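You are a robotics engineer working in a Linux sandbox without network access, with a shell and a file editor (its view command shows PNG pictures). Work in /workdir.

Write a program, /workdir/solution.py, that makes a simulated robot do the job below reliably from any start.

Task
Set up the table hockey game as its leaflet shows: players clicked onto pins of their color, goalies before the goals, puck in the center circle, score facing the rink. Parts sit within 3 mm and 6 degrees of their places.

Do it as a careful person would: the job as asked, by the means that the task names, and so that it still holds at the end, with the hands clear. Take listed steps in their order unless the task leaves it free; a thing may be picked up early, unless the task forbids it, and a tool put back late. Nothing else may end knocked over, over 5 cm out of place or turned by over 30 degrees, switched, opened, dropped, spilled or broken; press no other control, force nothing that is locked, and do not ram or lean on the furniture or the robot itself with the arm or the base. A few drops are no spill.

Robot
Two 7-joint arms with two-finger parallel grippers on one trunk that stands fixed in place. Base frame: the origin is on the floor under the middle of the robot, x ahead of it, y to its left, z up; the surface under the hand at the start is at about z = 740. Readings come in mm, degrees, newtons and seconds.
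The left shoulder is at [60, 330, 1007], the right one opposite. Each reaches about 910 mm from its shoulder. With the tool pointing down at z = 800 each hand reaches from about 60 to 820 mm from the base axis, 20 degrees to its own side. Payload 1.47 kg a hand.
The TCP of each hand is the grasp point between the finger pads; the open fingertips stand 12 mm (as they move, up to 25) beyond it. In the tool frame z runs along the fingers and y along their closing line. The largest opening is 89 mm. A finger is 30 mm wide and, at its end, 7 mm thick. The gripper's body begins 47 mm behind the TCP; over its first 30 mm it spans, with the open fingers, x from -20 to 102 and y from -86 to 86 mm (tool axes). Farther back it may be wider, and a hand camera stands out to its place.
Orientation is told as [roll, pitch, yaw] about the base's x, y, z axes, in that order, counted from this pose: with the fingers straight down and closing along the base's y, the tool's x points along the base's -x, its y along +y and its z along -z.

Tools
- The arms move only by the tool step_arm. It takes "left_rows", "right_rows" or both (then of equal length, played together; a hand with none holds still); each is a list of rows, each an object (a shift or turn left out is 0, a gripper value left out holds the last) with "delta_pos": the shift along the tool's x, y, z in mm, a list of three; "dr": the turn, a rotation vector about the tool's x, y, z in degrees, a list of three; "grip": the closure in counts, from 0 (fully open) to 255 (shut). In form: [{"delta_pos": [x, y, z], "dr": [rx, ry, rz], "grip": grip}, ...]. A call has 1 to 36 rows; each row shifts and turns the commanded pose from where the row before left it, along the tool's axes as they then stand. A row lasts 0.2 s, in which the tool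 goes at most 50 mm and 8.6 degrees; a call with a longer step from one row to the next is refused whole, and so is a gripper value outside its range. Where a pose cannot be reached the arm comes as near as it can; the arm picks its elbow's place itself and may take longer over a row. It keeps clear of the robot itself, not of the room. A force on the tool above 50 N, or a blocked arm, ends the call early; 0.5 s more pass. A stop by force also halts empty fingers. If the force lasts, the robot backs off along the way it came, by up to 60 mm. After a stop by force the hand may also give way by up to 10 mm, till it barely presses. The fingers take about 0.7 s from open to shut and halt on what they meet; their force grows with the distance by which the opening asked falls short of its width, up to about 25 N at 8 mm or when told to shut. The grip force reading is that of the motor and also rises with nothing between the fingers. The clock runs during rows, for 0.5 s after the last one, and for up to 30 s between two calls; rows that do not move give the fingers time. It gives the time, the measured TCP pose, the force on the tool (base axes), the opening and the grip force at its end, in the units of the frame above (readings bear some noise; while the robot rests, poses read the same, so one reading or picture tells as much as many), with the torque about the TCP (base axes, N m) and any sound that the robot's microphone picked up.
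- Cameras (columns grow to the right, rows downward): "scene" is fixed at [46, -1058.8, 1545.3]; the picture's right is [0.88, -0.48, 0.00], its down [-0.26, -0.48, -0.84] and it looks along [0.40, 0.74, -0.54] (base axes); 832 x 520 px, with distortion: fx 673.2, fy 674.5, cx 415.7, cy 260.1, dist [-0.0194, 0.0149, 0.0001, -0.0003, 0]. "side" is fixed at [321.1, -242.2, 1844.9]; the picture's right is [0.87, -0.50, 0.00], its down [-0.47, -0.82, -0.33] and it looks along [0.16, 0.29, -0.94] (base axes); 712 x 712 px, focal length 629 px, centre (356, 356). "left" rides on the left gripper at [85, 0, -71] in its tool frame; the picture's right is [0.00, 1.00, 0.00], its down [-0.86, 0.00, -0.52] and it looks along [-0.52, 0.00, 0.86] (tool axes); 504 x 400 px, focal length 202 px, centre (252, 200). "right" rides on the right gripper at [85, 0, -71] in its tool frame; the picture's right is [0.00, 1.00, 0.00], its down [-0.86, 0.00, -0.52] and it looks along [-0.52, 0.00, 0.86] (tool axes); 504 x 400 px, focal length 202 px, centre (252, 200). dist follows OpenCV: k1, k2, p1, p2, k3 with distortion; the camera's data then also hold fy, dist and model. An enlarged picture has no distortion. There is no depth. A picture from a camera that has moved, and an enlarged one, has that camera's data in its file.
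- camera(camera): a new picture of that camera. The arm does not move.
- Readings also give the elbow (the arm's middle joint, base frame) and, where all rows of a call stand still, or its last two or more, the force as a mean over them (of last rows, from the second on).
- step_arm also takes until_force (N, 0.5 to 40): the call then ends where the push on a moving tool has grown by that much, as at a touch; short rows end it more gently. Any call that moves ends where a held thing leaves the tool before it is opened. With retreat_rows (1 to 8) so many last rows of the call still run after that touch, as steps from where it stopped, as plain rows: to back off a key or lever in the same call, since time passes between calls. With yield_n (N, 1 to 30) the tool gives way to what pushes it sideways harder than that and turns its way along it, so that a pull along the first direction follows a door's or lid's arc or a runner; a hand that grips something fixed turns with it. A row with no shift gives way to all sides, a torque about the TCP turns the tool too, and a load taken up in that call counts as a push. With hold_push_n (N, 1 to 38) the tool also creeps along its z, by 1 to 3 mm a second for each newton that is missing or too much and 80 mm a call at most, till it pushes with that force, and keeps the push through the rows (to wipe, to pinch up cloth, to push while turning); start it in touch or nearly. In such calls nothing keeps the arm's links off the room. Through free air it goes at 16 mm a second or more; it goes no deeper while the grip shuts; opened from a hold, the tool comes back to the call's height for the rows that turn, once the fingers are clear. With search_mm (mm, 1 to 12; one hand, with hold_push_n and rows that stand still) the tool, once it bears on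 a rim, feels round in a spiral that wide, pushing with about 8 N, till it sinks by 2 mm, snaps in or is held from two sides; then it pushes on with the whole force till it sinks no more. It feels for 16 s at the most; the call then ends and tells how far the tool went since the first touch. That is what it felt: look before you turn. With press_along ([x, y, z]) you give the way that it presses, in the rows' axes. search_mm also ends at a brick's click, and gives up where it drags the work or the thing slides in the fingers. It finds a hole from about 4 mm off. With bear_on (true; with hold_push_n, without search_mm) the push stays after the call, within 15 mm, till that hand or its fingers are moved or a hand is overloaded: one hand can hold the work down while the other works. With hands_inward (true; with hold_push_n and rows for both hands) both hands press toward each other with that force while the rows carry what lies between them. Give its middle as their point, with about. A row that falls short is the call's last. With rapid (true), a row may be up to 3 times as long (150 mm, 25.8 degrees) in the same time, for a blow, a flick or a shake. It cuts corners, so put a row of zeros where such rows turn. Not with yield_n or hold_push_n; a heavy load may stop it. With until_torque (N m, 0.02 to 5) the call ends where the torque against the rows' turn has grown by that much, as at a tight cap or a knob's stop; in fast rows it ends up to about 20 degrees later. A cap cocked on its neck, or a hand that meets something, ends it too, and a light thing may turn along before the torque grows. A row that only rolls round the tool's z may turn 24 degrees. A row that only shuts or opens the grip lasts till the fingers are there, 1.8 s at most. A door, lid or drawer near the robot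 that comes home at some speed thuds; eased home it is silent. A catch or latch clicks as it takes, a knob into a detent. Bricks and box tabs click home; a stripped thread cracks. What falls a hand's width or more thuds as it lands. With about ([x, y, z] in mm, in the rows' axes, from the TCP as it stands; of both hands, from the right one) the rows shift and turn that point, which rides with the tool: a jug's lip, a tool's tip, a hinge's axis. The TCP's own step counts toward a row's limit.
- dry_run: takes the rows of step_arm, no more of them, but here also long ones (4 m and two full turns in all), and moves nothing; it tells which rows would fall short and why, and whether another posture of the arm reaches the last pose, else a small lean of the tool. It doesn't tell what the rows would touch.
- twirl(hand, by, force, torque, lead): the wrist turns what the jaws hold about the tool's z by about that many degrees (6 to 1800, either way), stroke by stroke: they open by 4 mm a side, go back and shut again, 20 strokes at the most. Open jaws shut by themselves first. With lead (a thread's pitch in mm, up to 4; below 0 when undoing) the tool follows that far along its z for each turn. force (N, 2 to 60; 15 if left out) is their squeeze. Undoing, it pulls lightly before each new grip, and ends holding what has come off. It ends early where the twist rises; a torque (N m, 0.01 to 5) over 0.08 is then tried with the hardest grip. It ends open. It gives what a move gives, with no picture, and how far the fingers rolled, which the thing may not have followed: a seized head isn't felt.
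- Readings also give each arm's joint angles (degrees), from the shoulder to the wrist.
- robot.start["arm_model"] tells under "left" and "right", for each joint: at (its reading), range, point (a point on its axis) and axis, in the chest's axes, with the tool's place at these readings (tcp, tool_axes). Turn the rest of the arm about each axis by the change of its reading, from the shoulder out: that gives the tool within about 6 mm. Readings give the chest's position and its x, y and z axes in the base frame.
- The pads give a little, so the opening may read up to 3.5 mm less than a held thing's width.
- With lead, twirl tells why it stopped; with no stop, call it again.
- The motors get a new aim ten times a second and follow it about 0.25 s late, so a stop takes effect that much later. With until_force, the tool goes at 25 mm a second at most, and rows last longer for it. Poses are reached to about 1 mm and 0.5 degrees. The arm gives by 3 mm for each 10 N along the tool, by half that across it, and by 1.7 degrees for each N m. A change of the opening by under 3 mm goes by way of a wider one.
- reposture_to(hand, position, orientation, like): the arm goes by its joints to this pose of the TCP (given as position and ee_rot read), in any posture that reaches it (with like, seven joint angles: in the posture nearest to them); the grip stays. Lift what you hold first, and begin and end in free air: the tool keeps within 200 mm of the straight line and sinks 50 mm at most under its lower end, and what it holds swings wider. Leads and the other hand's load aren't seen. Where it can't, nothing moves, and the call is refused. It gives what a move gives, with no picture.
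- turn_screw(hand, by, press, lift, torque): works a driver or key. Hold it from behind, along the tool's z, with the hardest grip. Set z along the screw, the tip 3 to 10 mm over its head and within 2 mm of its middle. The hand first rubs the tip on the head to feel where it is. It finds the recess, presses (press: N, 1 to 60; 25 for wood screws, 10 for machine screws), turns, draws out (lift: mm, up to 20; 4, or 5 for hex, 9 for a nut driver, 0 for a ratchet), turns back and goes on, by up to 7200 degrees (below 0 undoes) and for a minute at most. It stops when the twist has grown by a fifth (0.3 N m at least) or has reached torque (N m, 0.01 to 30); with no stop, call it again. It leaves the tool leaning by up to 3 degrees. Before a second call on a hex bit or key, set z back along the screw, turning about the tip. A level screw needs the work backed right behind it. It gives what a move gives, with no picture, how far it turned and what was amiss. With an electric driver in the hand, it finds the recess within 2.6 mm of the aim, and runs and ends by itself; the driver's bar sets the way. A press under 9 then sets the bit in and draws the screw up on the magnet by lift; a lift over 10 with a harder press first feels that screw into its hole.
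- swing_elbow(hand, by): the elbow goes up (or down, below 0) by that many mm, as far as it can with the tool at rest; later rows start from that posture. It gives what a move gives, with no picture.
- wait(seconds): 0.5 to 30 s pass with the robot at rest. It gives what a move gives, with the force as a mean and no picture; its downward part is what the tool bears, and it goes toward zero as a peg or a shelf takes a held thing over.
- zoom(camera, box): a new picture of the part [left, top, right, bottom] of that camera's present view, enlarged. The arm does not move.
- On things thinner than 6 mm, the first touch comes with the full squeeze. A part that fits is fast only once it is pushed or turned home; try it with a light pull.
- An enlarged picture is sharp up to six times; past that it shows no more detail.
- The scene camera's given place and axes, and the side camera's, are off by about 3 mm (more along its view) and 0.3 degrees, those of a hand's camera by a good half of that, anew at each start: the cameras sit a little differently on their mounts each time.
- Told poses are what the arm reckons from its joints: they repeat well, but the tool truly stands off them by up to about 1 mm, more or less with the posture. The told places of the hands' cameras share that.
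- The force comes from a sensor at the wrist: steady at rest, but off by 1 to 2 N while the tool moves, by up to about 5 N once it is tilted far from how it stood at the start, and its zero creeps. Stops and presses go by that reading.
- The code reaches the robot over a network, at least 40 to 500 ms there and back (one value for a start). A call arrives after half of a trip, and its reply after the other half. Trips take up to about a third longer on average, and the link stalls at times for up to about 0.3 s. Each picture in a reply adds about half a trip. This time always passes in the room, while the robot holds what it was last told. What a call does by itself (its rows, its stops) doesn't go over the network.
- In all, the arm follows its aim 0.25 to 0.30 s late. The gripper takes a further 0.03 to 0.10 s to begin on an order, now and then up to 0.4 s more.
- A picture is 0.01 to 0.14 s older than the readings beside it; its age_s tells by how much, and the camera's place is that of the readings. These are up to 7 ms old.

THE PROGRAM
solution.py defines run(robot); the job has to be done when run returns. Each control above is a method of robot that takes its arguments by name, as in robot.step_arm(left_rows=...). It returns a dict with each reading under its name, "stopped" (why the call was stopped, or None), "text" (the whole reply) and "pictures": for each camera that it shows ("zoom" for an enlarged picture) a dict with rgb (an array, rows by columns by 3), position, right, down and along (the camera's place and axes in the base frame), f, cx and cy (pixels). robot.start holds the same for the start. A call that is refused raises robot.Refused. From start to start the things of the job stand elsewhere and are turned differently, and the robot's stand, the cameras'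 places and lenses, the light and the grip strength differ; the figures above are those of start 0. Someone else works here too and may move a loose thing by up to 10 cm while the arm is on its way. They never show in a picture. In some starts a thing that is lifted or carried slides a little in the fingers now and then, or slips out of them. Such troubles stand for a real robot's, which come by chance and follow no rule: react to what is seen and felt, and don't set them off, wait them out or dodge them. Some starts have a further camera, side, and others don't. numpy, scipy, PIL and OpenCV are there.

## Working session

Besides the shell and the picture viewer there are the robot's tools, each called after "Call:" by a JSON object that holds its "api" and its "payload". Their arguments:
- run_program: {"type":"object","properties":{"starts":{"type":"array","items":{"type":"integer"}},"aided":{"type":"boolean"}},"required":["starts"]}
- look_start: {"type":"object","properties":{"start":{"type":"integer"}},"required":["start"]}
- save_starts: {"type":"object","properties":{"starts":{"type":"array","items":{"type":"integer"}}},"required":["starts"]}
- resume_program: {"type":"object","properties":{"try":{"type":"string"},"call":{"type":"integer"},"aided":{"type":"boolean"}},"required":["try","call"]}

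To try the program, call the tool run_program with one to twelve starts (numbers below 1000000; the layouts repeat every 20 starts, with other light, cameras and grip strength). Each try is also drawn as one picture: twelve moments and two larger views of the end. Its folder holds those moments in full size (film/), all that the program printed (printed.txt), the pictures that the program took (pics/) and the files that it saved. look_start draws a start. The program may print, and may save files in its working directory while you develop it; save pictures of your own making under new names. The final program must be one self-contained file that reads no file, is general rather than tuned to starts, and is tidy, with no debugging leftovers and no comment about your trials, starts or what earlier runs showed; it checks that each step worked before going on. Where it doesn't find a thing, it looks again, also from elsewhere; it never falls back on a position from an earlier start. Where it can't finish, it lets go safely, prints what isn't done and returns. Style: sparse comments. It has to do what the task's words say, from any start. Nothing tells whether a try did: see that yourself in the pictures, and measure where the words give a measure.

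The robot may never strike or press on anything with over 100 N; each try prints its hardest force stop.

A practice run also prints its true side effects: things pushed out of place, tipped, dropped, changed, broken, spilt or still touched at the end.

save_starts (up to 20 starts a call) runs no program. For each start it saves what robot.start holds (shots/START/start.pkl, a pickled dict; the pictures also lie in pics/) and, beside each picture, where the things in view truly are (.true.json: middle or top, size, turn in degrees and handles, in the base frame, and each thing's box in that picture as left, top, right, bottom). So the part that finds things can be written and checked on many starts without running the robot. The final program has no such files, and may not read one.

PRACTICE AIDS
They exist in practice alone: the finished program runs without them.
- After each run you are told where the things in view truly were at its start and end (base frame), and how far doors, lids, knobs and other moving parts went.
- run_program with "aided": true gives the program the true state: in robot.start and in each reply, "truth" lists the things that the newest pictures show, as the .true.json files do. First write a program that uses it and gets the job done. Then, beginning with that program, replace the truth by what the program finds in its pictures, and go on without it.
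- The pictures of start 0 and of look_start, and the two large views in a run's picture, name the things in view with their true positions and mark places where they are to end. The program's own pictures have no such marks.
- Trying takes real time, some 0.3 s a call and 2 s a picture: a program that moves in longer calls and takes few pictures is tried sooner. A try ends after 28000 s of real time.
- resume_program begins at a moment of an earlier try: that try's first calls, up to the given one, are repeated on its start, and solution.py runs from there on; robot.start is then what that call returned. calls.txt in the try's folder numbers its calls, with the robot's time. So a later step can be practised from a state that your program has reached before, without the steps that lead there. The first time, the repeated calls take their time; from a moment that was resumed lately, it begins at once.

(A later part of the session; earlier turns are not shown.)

View /workdir/my/sheet0.png

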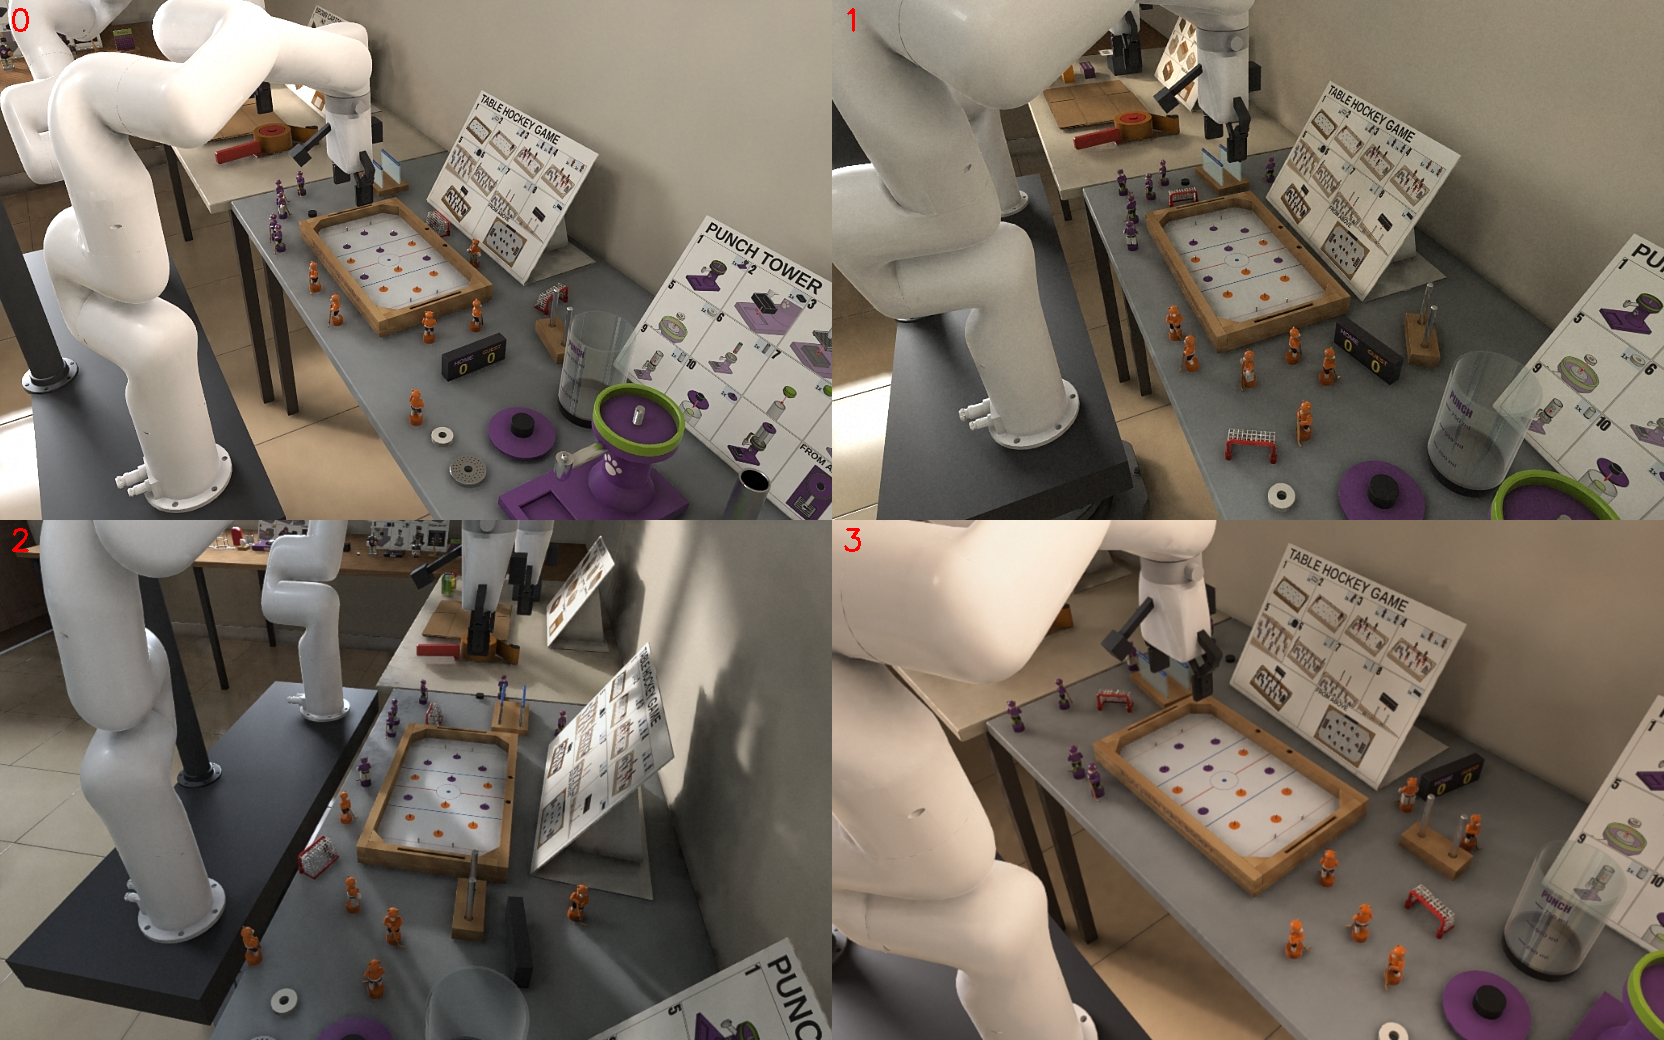

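View /workdir/my/sheet4.png

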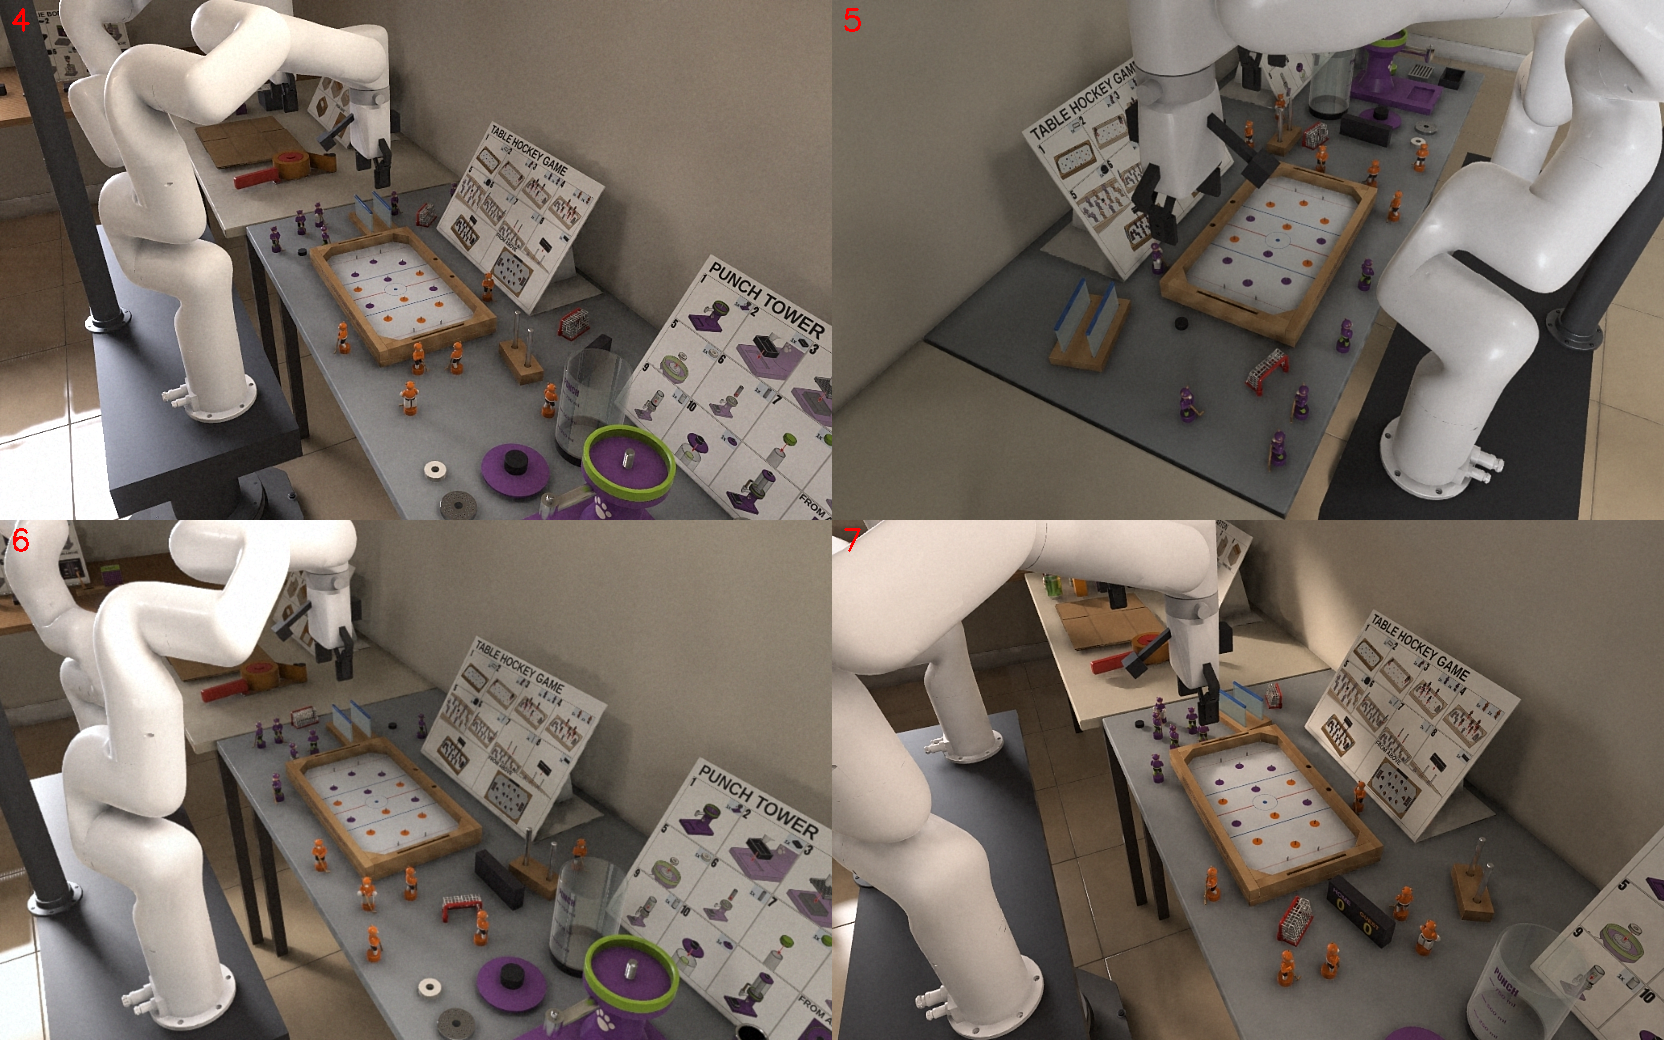

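View /workdir/my/sheet8.png

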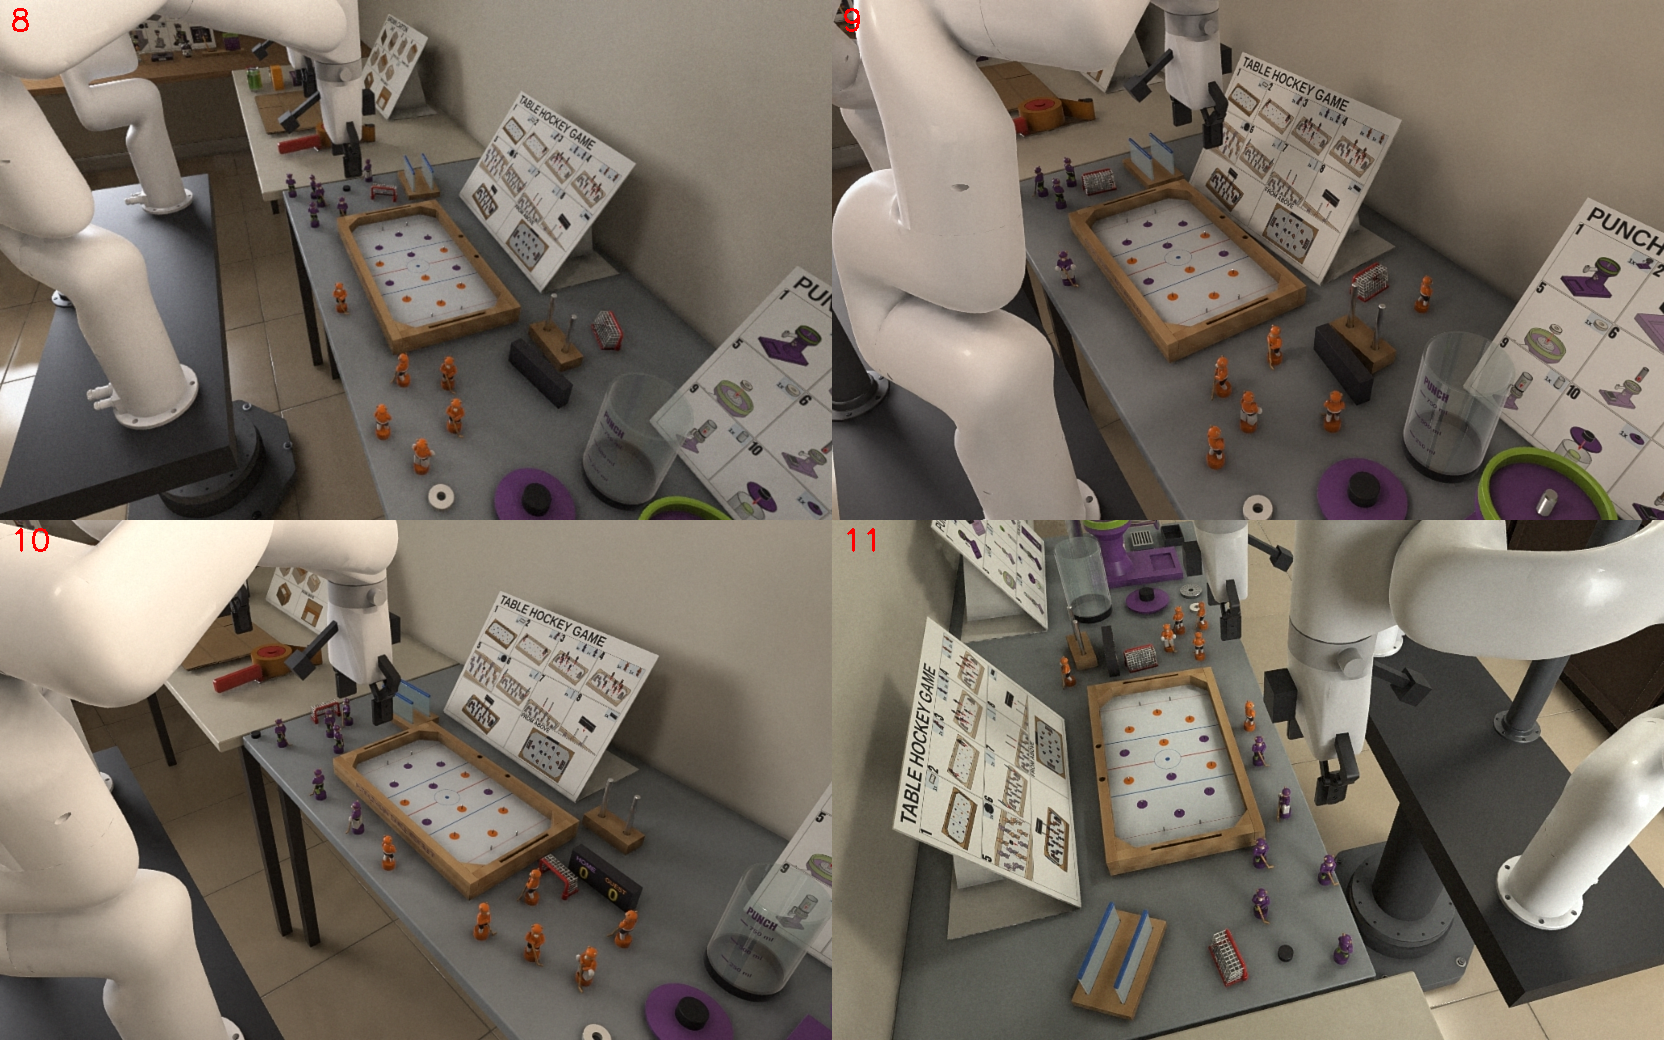

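View /workdir/my/sheet12.png

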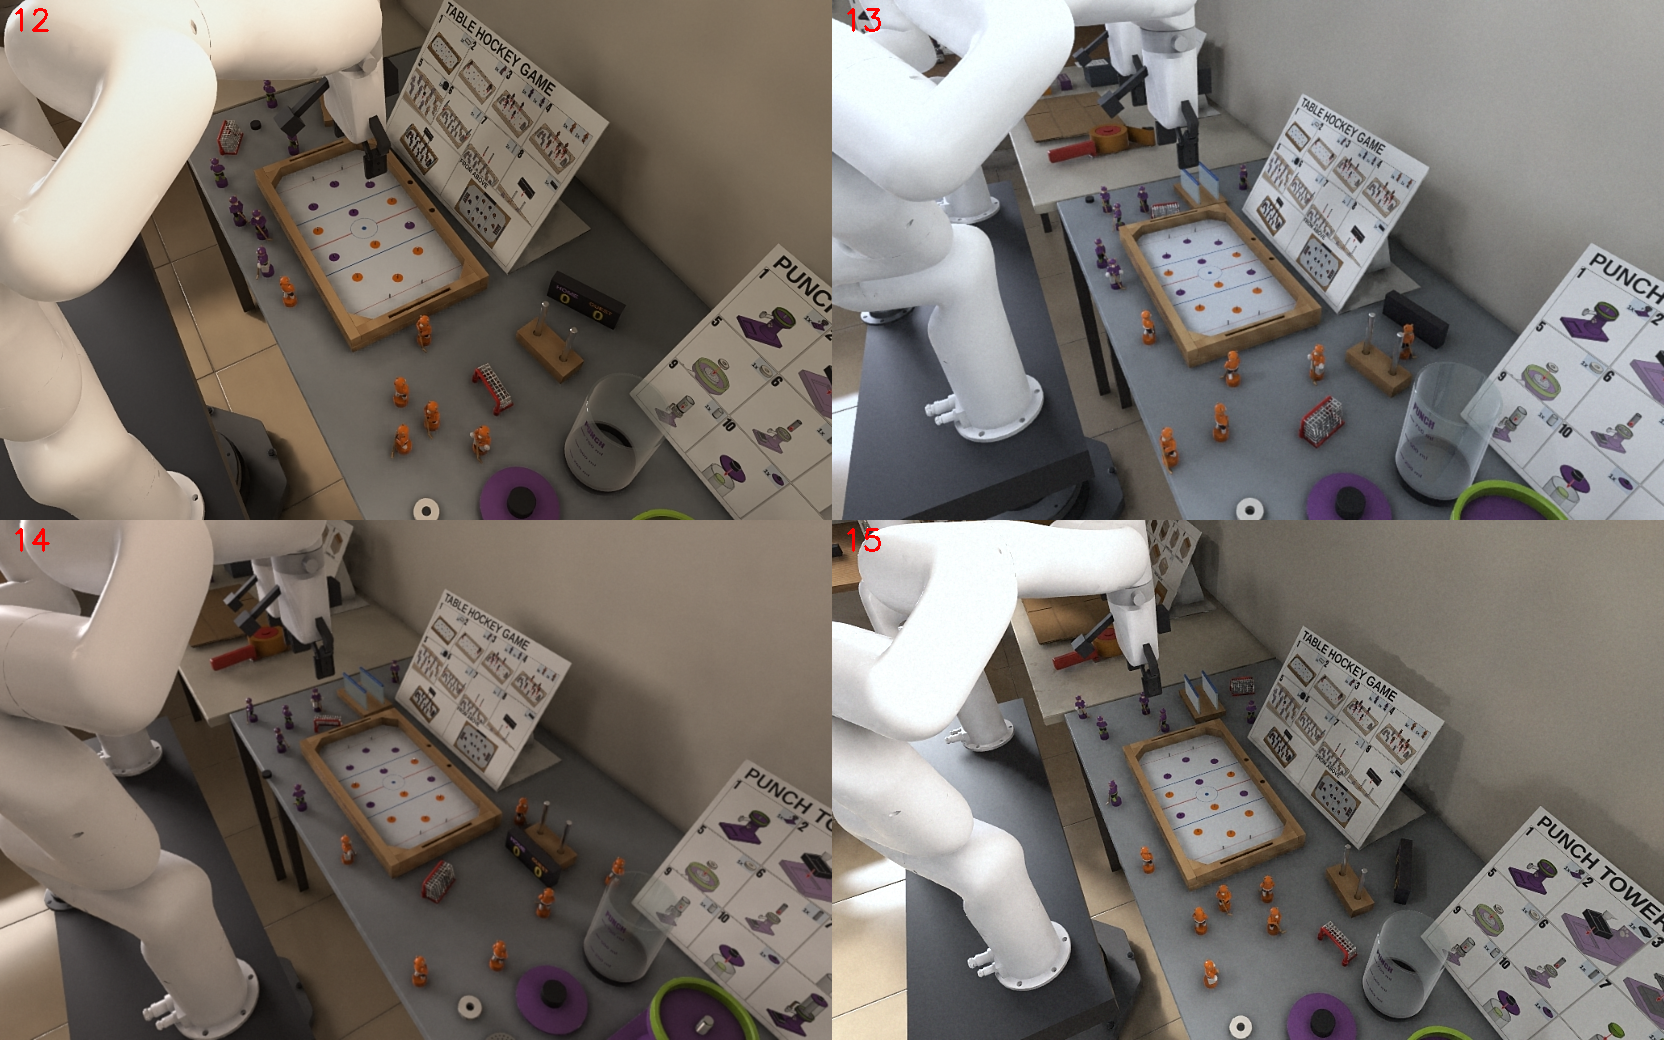

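View /workdir/my/sheet16.png

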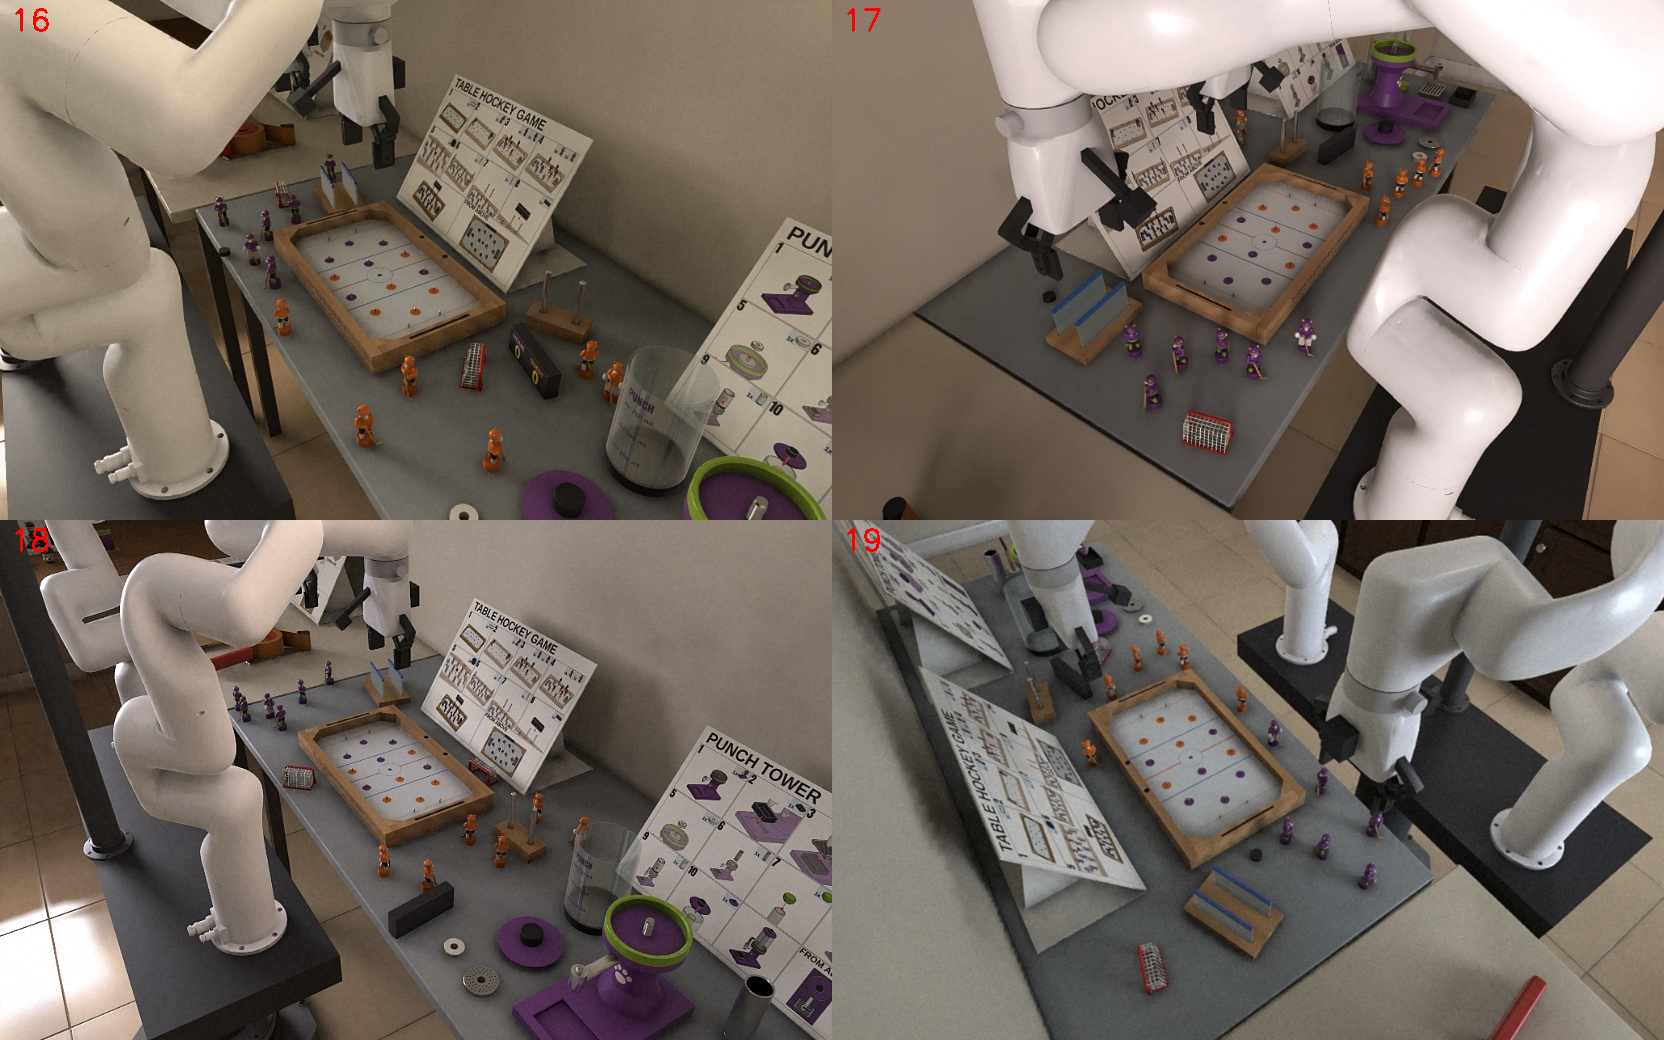

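```bash
cd /workdir && cat > my/base.py <<'E'
import numpy as np, cv2, math
from scipy.spatial.transform import Rotation as Rot
R0=np.diag([-1.,1.,-1.])
def pose(r,h):
    return np.array(r[h+'_position'],float), Rot.from_euler('xyz',r[h+'_ee_rot'],degrees=True).as_matrix()@R0
def ori(yaw=0,pitch=0,roll=0):
    return Rot.from_euler('xyz',[roll,pitch,yaw],degrees=True).as_matrix()@R0
def rows_to(p,R,p1,R1,v=40,w=7,grip=None):
    rv=Rot.from_matrix(R.T@R1).as_rotvec(degrees=True)
    n=max(1,int(math.ceil(max(np.linalg.norm(p1-p)/v,np.linalg.norm(rv)/w))))
    rows=[]
    for i in range(n):
        Ri=R@Rot.from_rotvec(rv*i/n,degrees=True).as_matrix()
        row={'delta_pos':(Ri.T@(p1-p)/n).tolist(),'dr':(rv/n).tolist()}
        if grip is not None: row['grip']=grip
        rows.append(row)
    return rows
class Arm:
    def __init__(s,robot,h):
        s.robot=robot;s.h=h;s.p,s.R=pose(robot.start,h)
    def go(s,p,R=None,grip=None,v=40,**kw):
        p=np.array(p,float); R=s.R if R is None else R
        rows=rows_to(s.p,s.R,p,R,grip=grip,v=v)
        for i in range(0,len(rows),36):
            r=s.robot.step_arm(**{s.h+'_rows':rows[i:i+36]},**kw)
        s.p,s.R=p,R
        s.last=r
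        return r
E
cat my/base.py > solution.py; cat >> solution.py <<'E'
def run(robot):
    R=Arm(robot,'right')
    r=R.go([560,0,1000],ori(0,-30))
    print(r['text']); print(list(r['pictures']))
    r=robot.camera(camera='right'); print(r['text'])
    r=robot.zoom(camera='right',box=[150,80,350,280]); print(r['text']); print({k:v for k,v in r['pictures']['zoom'].items() if k!='rgb'}, r['pictures']['zoom']['rgb'].shape)
    r=robot.zoom(camera='scene',box=[420,85,610,290]); print({k:v for k,v in r['pictures']['zoom'].items() if k!='rgb'}, r['pictures']['zoom']['rgb'].shape)
    r=robot.zoom(camera='side',box=[430,100,700,400]); print({k:v for k,v in r['pictures']['zoom'].items() if k!='rgb'}, r['pictures']['zoom']['rgb'].shape)
    for t in r.get('truth',[]): print(t)
E
```

```text
(no output)
```

Call:
{"api": "run_program", "payload": {"starts": [0], "aided": true}}

```text
start 0: the program ran to its end; ended at 3 s after 5 calls; force stops 0; side effects: none; picture: runs/003_start0/film.png
truly, at the start (base frame, mm): toy goal middle [736.0, 111.0, 759.0], turned 0.0 degrees; end screen middle [759.0, 397.0, 778.0], turned -91.0 degrees; scoreboard post middle [716.0, -378.0, 795.0], turned -105.0 degrees; toy goal middle [790.0, -249.0, 759.0], turned -77.0 degrees; end screen middle [709.0, 398.0, 778.0], turned -91.0 degrees; scoreboard post middle [730.0, -324.0, 795.0], turned -105.0 degrees; toy scoreboard middle [557.0, -328.0, 763.0], turned 1.0 degrees; toy puck middle [506.0, 320.0, 745.0], turned 175.0 degrees; purple toy goalie middle [444.0, 345.0, 772.0], turned 48.0 degrees; purple toy skater middle [388.0, 254.0, 772.0], turned -99.0 degrees; purple toy skater middle [462.0, 413.0, 772.0], turned 41.0 degrees; purple toy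 skater middle [521.0, 434.0, 772.0], turned -60.0 degrees; purple toy skater middle [382.0, 203.0, 772.0], turned -98.0 degrees; purple toy skater middle [657.0, 347.0, 772.0], turned -170.0 degrees; orange toy goalie middle [731.0, -60.0, 772.0], turned -65.0 degrees; orange toy skater middle [391.0, -98.0, 772.0], turned -116.0 degrees
truly, at the end (base frame, mm): toy goal middle [736.0, 111.0, 759.0], turned 0.0 degrees; end screen middle [759.0, 397.0, 778.0], turned -91.0 degrees; scoreboard post middle [716.0, -378.0, 795.0], turned -105.0 degrees; toy goal middle [790.0, -249.0, 759.0], turned -77.0 degrees; end screen middle [709.0, 398.0, 778.0], turned -91.0 degrees; scoreboard post middle [730.0, -324.0, 795.0], turned -105.0 degrees; toy scoreboard middle [557.0, -328.0, 763.0], turned 1.0 degrees; toy puck middle [506.0, 320.0, 745.0], turned 175.0 degrees; purple toy goalie middle [444.0, 345.0, 772.0], turned 48.0 degrees; purple toy skater middle [388.0, 254.0, 772.0], turned -99.0 degrees; purple toy skater middle [462.0, 413.0, 772.0], turned 41.0 degrees; purple toy skater middle [521.0, 434.0, 772.0], turned -60.0 degrees; purple toy skater middle [382.0, 203.0, 772.0], turned -98.0 degrees; purple toy skater middle [657.0, 347.0, 772.0], turned -170.0 degrees; orange toy goalie middle [731.0, -60.0, 772.0], turned -65.0 degrees; orange toy skater middle [391.0, -98.0, 772.0], turned -116.0 degrees
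), 'right': array([ 0.8666, -0.4989,  0.    ]), 'down': array([-0.471 , -0.818 , -0.3303]), 'along': array([ 0.1648,  0.2862, -0.9439]), 'f': 1493.1, 'cx': -132.9, 'cy': 607.6, 'age_s': 0.089} (712, 712, 3)
{'name': 'toy goal', 'centre': [736.0, 111.0, 759.0], 'size': [34.0, 70.0, 38.0], 'yaw': 0.0, 'tilt': 0, 'foot_top_z': [740.0, 778.0]}
{'name': 'end screen', 'centre': [759.0, 397.0, 778.0], 'size': [110.0, 6.0, 66.0], 'yaw': -91.0, 'tilt': 0, 'foot_top_z': [745.0, 811.0]}
{'name': 'scoreboard post', 'centre': [716.0, -378.0, 795.0], 'size': [10.0, 10.0, 100.0], 'yaw': -105.0, 'tilt': 0, 'foot_top_z': [745.0, 845.0]}
{'name': 'toy goal', 'centre': [790.0, -249.0, 759.0], 'size': [34.0, 70.0, 38.0], 'yaw': -77.0, 'tilt': 0, 'foot_top_z': [740.0, 778.0]}
{'name': 'end screen', 'centre': [709.0, 398.0, 778.0], 'size': [110.0, 6.0, 66.0], 'yaw': -91.0, 'tilt': 0, 'foot_top_z': [745.0, 811.0]}
{'name': 'scoreboard post', 'centre': [730.0, -324.0, 795.0], 'size': [10.0, 10.0, 100.0], 'yaw': -105.0, 'tilt': 0, 'foot_top_z': [745.0, 845.0]}
{'name': 'toy scoreboard', 'centre': [557.0, -328.0, 763.0], 'size': [120.0, 22.0, 46.0], 'yaw': 1.0, 'tilt': 0, 'foot_top_z': [740.0, 786.0]}
{'name': 'toy puck', 'centre': [506.0, 320.0, 745.0], 'size': [22.0, 22.0, 10.0], 'yaw': 175.0, 'tilt': 0, 'foot_top_z': [740.0, 750.0]}
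{'name': 'purple toy goalie', 'centre': [444.0, 345.0, 772.0], 'size': [28.0, 29.0, 65.0], 'yaw': 48.0, 'tilt': 0, 'foot_top_z': [740.0, 805.0]}
{'name': 'purple toy skater', 'centre': [388.0, 254.0, 772.0], 'size': [28.0, 29.0, 65.0], 'yaw': -99.0, 'tilt': 0, 'foot_top_z': [740.0, 805.0]}
{'name': 'purple toy skater', 'centre': [462.0, 413.0, 772.0], 'size': [28.0, 29.0, 65.0], 'yaw': 41.0, 'tilt': 0, 'foot_top_z': [740.0, 805.0]}
{'name': 'purple toy skater', 'centre': [521.0, 434.0, 772.0], 'size': [28.0, 29.0, 65.0], 'yaw': -60.0, 'tilt': 0, 'foot_top_z': [740.0, 805.0]}
{'name': 'purple toy skater', 'centre': [382.0, 203.0, 772.0], 'size': [28.0, 29.0, 65.0], 'yaw': -98.0, 'tilt': 0, 'foot_top_z': [740.0, 805.0]}
{'name': 'purple toy skater', 'centre': [657.0, 347.0, 772.0], 'size': [28.0, 29.0, 65.0], 'yaw': -170.0, 'tilt': 0, 'foot_top_z': [740.0, 805.0]}
{'name': 'orange toy goalie', 'centre': [731.0, -60.0, 772.0], 'size': [28.0, 29.0, 65.0], 'yaw': -65.0, 'tilt': 0, 'foot_top_z': [740.0, 805.0]}
{'name': 'orange toy skater', 'centre': [391.0, -98.0, 772.0], 'size': [28.0, 29.0, 65.0], 'yaw': -116.0, 'tilt': 0, 'foot_top_z': [740.0, 805.0]}
```

```bash
cd /workdir && ls -R runs/003_start0 | head -50; head -c 5000 runs/003_start0/printed.txt; cat runs/003_start0/calls.txt
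```

```text
runs/003_start0:
calls.txt
film
film.png
pics
printed.txt
solution.py

runs/003_start0/film:
00_0s.png
01_0s.png
02_0s.png
03_0s.png
04_0s.png
05_0s.png
06_3s.png
07_3s.png
08_3s.png
09_3s.png
10_3s.png
11_3s.png

runs/003_start0/pics:
000_left.json
000_left.png
000_right.json
000_right.png
000_scene.json
000_scene.png
000_side.json
000_side.png
002_right.json
002_right.png
003_zoom.json
003_zoom.png
004_zoom.json
004_zoom.png
005_zoom.json
005_zoom.png
t: 1.8
left_position: [389.3, 250.3, 1073.7]
left_ee_rot: [0.0, -0.1, 0.2]
left_contact_force: [-0.3, 0.0, 0.3]
left_ft_torque: [0.0, -0.04, 0.01]
left_grip_width: 88.7
left_finger_force: 0.1
left_joint angles: [82.1, -46.2, -45.0, 123.0, -30.8, 92.9, -134.1]
left_elbow: [71.1, 519.0, 1237.1]
right_position: [559.7, -0.0, 1000.3]
right_ee_rot: [-0.1, -29.9, 0.0]
right_contact_force: [-0.2, 0.1, 0.0]
right_ft_torque: [-0.01, -0.03, -0.03]
right_grip_width: 88.7
right_finger_force: 0.0
right_joint angles: [32.5, 8.4, 5.9, 110.1, -29.5, 41.1, -122.8]
right_elbow: [137.0, -274.1, 1289.0]
right joints allow a turn about the tool's z of: [300.0, -50.0]
chest position: [-0.1, -0.1, 1007.1]
chest axes: [[1.0, 0.0, 0.0], [0.0, 1.0, 0.0], [0.0, 0.0, 1.0]]
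[]
taken
2.00 times; it has an f, cx and cy of its own
{'position': array([ 4.50e+02, -3.00e-01,  1.02e+03]), 'right': array([8.e-04, 1.e+00, 4.e-04]), 'down': array([ 4.845e-01, -7.000e-04,  8.748e-01]), 'along': array([ 8.748e-01, -5.000e-04, -4.845e-01]), 'f': 403.0, 'cx': 256.0, 'cy': 240.0, 'age_s': 0.033} (400, 504, 3)
{'position': array([   46. , -1058.8,  1545.3]), 'right': array([ 0.8785, -0.4778,  0.    ]), 'down': array([-0.2599, -0.4779, -0.8391]), 'along': array([ 0.4009,  0.7371, -0.544 ]), 'f': 1701.3, 'cx': 164.3, 'cy': 442.9, 'age_s': 0.095} (518, 832, 3)
{'position': array([ 321.1, -242.2, 1844.9]), 'right': array([ 0.8666, -0.4989,  0.    ]), 'down': array([-0.471 , -0.818 , -0.3303]), 'along': array([ 0.1648,  0.2862, -0.9439]), 'f': 1493.1, 'cx': -132.9, 'cy': 607.6, 'age_s': 0.089} (712, 712, 3)
{'name': 'toy goal', 'centre': [736.0, 111.0, 759.0], 'size': [34.0, 70.0, 38.0], 'yaw': 0.0, 'tilt': 0, 'foot_top_z': [740.0, 778.0]}
{'name': 'end screen', 'centre': [759.0, 397.0, 778.0], 'size': [110.0, 6.0, 66.0], 'yaw': -91.0, 'tilt': 0, 'foot_top_z': [745.0, 811.0]}
{'name': 'scoreboard post', 'centre': [716.0, -378.0, 795.0], 'size': [10.0, 10.0, 100.0], 'yaw': -105.0, 'tilt': 0, 'foot_top_z': [745.0, 845.0]}
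{'name': 'toy goal', 'centre': [790.0, -249.0, 759.0], 'size': [34.0, 70.0, 38.0], 'yaw': -77.0, 'tilt': 0, 'foot_top_z': [740.0, 778.0]}
{'name': 'end screen', 'centre': [709.0, 398.0, 778.0], 'size': [110.0, 6.0, 66.0], 'yaw': -91.0, 'tilt': 0, 'foot_top_z': [745.0, 811.0]}
{'name': 'scoreboard post', 'centre': [730.0, -324.0, 795.0], 'size': [10.0, 10.0, 100.0], 'yaw': -105.0, 'tilt': 0, 'foot_top_z': [745.0, 845.0]}
{'name': 'toy scoreboard', 'centre': [557.0, -328.0, 763.0], 'size': [120.0, 22.0, 46.0], 'yaw': 1.0, 'tilt': 0, 'foot_top_z': [740.0, 786.0]}
{'name': 'toy puck', 'centre': [506.0, 320.0, 745.0], 'size': [22.0, 22.0, 10.0], 'yaw': 175.0, 'tilt': 0, 'foot_top_z': [740.0, 750.0]}
{'name': 'purple toy goalie', 'centre': [444.0, 345.0, 772.0], 'size': [28.0, 29.0, 65.0], 'yaw': 48.0, 'tilt': 0, 'foot_top_z': [740.0, 805.0]}
{'name': 'purple toy skater', 'centre': [388.0, 254.0, 772.0], 'size': [28.0, 29.0, 65.0], 'yaw': -99.0, 'tilt': 0, 'foot_top_z': [740.0, 805.0]}
{'name': 'purple toy skater', 'centre': [462.0, 413.0, 772.0], 'size': [28.0, 29.0, 65.0], 'yaw': 41.0, 'tilt': 0, 'foot_top_z': [740.0, 805.0]}
{'name': 'purple toy skater', 'centre': [521.0, 434.0, 772.0], 'size': [28.0, 29.0, 65.0], 'yaw': -60.0, 'tilt': 0, 'foot_top_z': [740.0, 805.0]}
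{'name': 'purple toy skater', 'centre': [382.0, 203.0, 772.0], 'size': [28.0, 29.0, 65.0], 'yaw': -98.0, 'tilt': 0, 'foot_top_z': [740.0, 805.0]}
{'name': 'purple toy skater', 'centre': [657.0, 347.0, 772.0], 'size': [28.0, 29.0, 65.0], 'yaw': -170.0, 'tilt': 0, 'foot_top_z': [740.0, 805.0]}
{'name': 'orange toy goalie', 'centre': [731.0, -60.0, 772.0], 'size': [28.0, 29.0, 65.0], 'yaw': -65.0, 'tilt': 0, 'foot_top_z': [740.0, 805.0]}
{'name': 'orange toy skater', 'centre': [391.0, -98.0, 772.0], 'size': [28.0, 29.0, 65.0], 'yaw': -116.0, 'tilt': 0, 'foot_top_z': [740.0, 805.0]}
1 1.8 s step_arm
2 1.9 s camera
3 2.2 s zoom
4 2.4 s zoom
5 2.7 s zoom
```

View /workdir/runs/003_start0/pics/003_zoom.png

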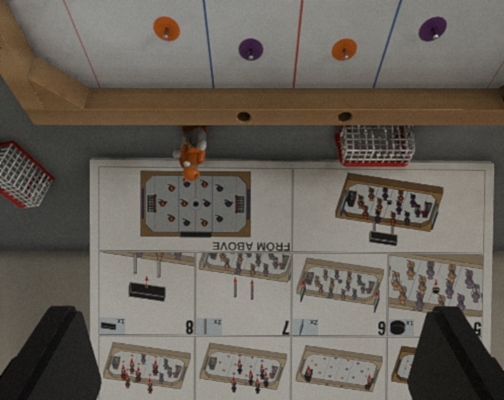

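View /workdir/runs/003_start0/pics/005_zoom.png

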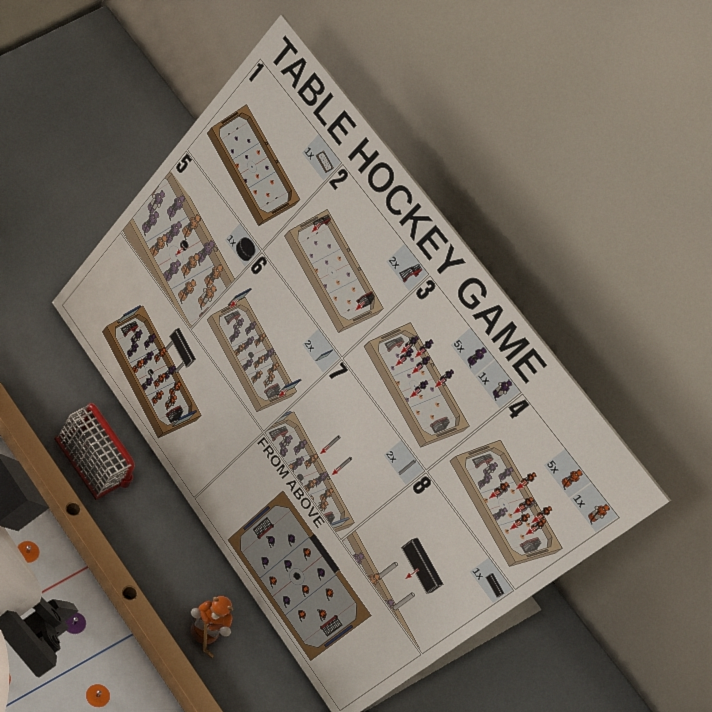

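View /workdir/runs/003_start0/film.png

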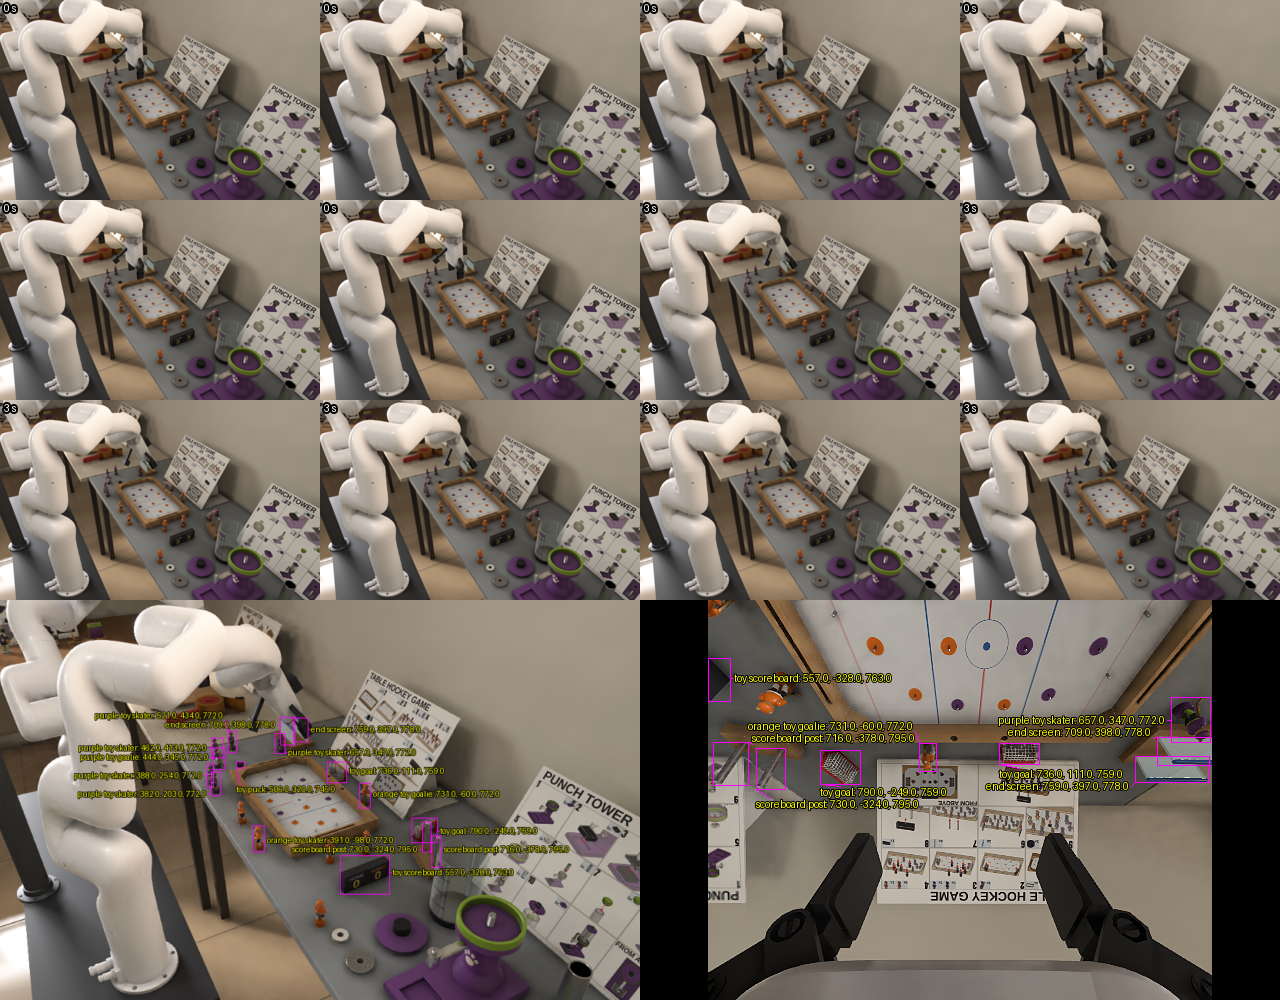

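```bash
cd /workdir && cat >> my/base.py <<'E'
def project(c,P):
    d=np.asarray(P,float)-c['position']
    z=d@c['along']
    return np.stack([c['cx']+c['f']*(d@c['right'])/z,c['cy']+c['f']*(d@c['down'])/z],-1)
def zoom_at(robot,cam,c,P,k):
    u,v=project(c,P); H,W=c['rgb'].shape[:2]
    w,h=W/k/2,H/k/2
    u=min(max(u,w),W-w); v=min(max(v,h),H-h)
    return robot.zoom(camera=cam,box=[round(u-w),round(v-h),round(u+w),round(v+h)])['pictures']['zoom']
def save(name,im):
    cv2.imwrite(name,np.ascontiguousarray(im[...,::-1]))
E
cat my/base.py > solution.py; cat >> solution.py <<'E'
def run(robot):
    R=Arm(robot,'right')
    r=R.go([640,20,1050],ori(0,-10))
    c=robot.camera(camera='right')['pictures']['right']
    rows=[]
    for j in range(3):
        row=[]
        for i in range(3):
            l,t=150+i*70,130+j*56
            row.append(robot.zoom(camera='right',box=[l,t,l+84,t+67])['pictures']['zoom']['rgb'])
        rows.append(np.hstack(row))
    save('leaf.png',np.vstack(rows)[::-1,::-1])
E
```

```text
(no output)
```

Call:
{"api": "run_program", "payload": {"starts": [0]}}

```text
start 0: the program ran to its end; ended at 5 s after 11 calls; force stops 0; side effects: none; picture: runs/004_start0/film.png
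truly, at the start (base frame, mm): toy goal middle [736.0, 111.0, 759.0], turned 0.0 degrees; end screen middle [759.0, 397.0, 778.0], turned -91.0 degrees; scoreboard post middle [716.0, -378.0, 795.0], turned -105.0 degrees; toy goal middle [790.0, -249.0, 759.0], turned -77.0 degrees; end screen middle [709.0, 398.0, 778.0], turned -91.0 degrees; scoreboard post middle [730.0, -324.0, 795.0], turned -105.0 degrees; toy scoreboard middle [557.0, -328.0, 763.0], turned 1.0 degrees; toy puck middle [506.0, 320.0, 745.0], turned 175.0 degrees; purple toy goalie middle [444.0, 345.0, 772.0], turned 48.0 degrees; purple toy skater middle [388.0, 254.0, 772.0], turned -99.0 degrees; purple toy skater middle [462.0, 413.0, 772.0], turned 41.0 degrees; purple toy skater middle [521.0, 434.0, 772.0], turned -60.0 degrees; purple toy skater middle [382.0, 203.0, 772.0], turned -98.0 degrees; purple toy skater middle [657.0, 347.0, 772.0], turned -170.0 degrees; orange toy goalie middle [731.0, -60.0, 772.0], turned -65.0 degrees; orange toy skater middle [391.0, -98.0, 772.0], turned -116.0 degrees
truly, at the end (base frame, mm): toy goal middle [736.0, 111.0, 759.0], turned 0.0 degrees; end screen middle [759.0, 397.0, 778.0], turned -91.0 degrees; scoreboard post middle [716.0, -378.0, 795.0], turned -105.0 degrees; toy goal middle [790.0, -249.0, 759.0], turned -77.0 degrees; end screen middle [709.0, 398.0, 778.0], turned -91.0 degrees; scoreboard post middle [730.0, -324.0, 795.0], turned -105.0 degrees; toy scoreboard middle [557.0, -328.0, 763.0], turned 1.0 degrees; toy puck middle [506.0, 320.0, 745.0], turned 175.0 degrees; purple toy goalie middle [444.0, 345.0, 772.0], turned 48.0 degrees; purple toy skater middle [388.0, 254.0, 772.0], turned -99.0 degrees; purple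 toy skater middle [462.0, 413.0, 772.0], turned 41.0 degrees; purple toy skater middle [521.0, 434.0, 772.0], turned -60.0 degrees; purple toy skater middle [382.0, 203.0, 772.0], turned -98.0 degrees; purple toy skater middle [657.0, 347.0, 772.0], turned -170.0 degrees; orange toy goalie middle [731.0, -60.0, 772.0], turned -65.0 degrees; orange toy skater middle [391.0, -98.0, 772.0], turned -116.0 degrees
```

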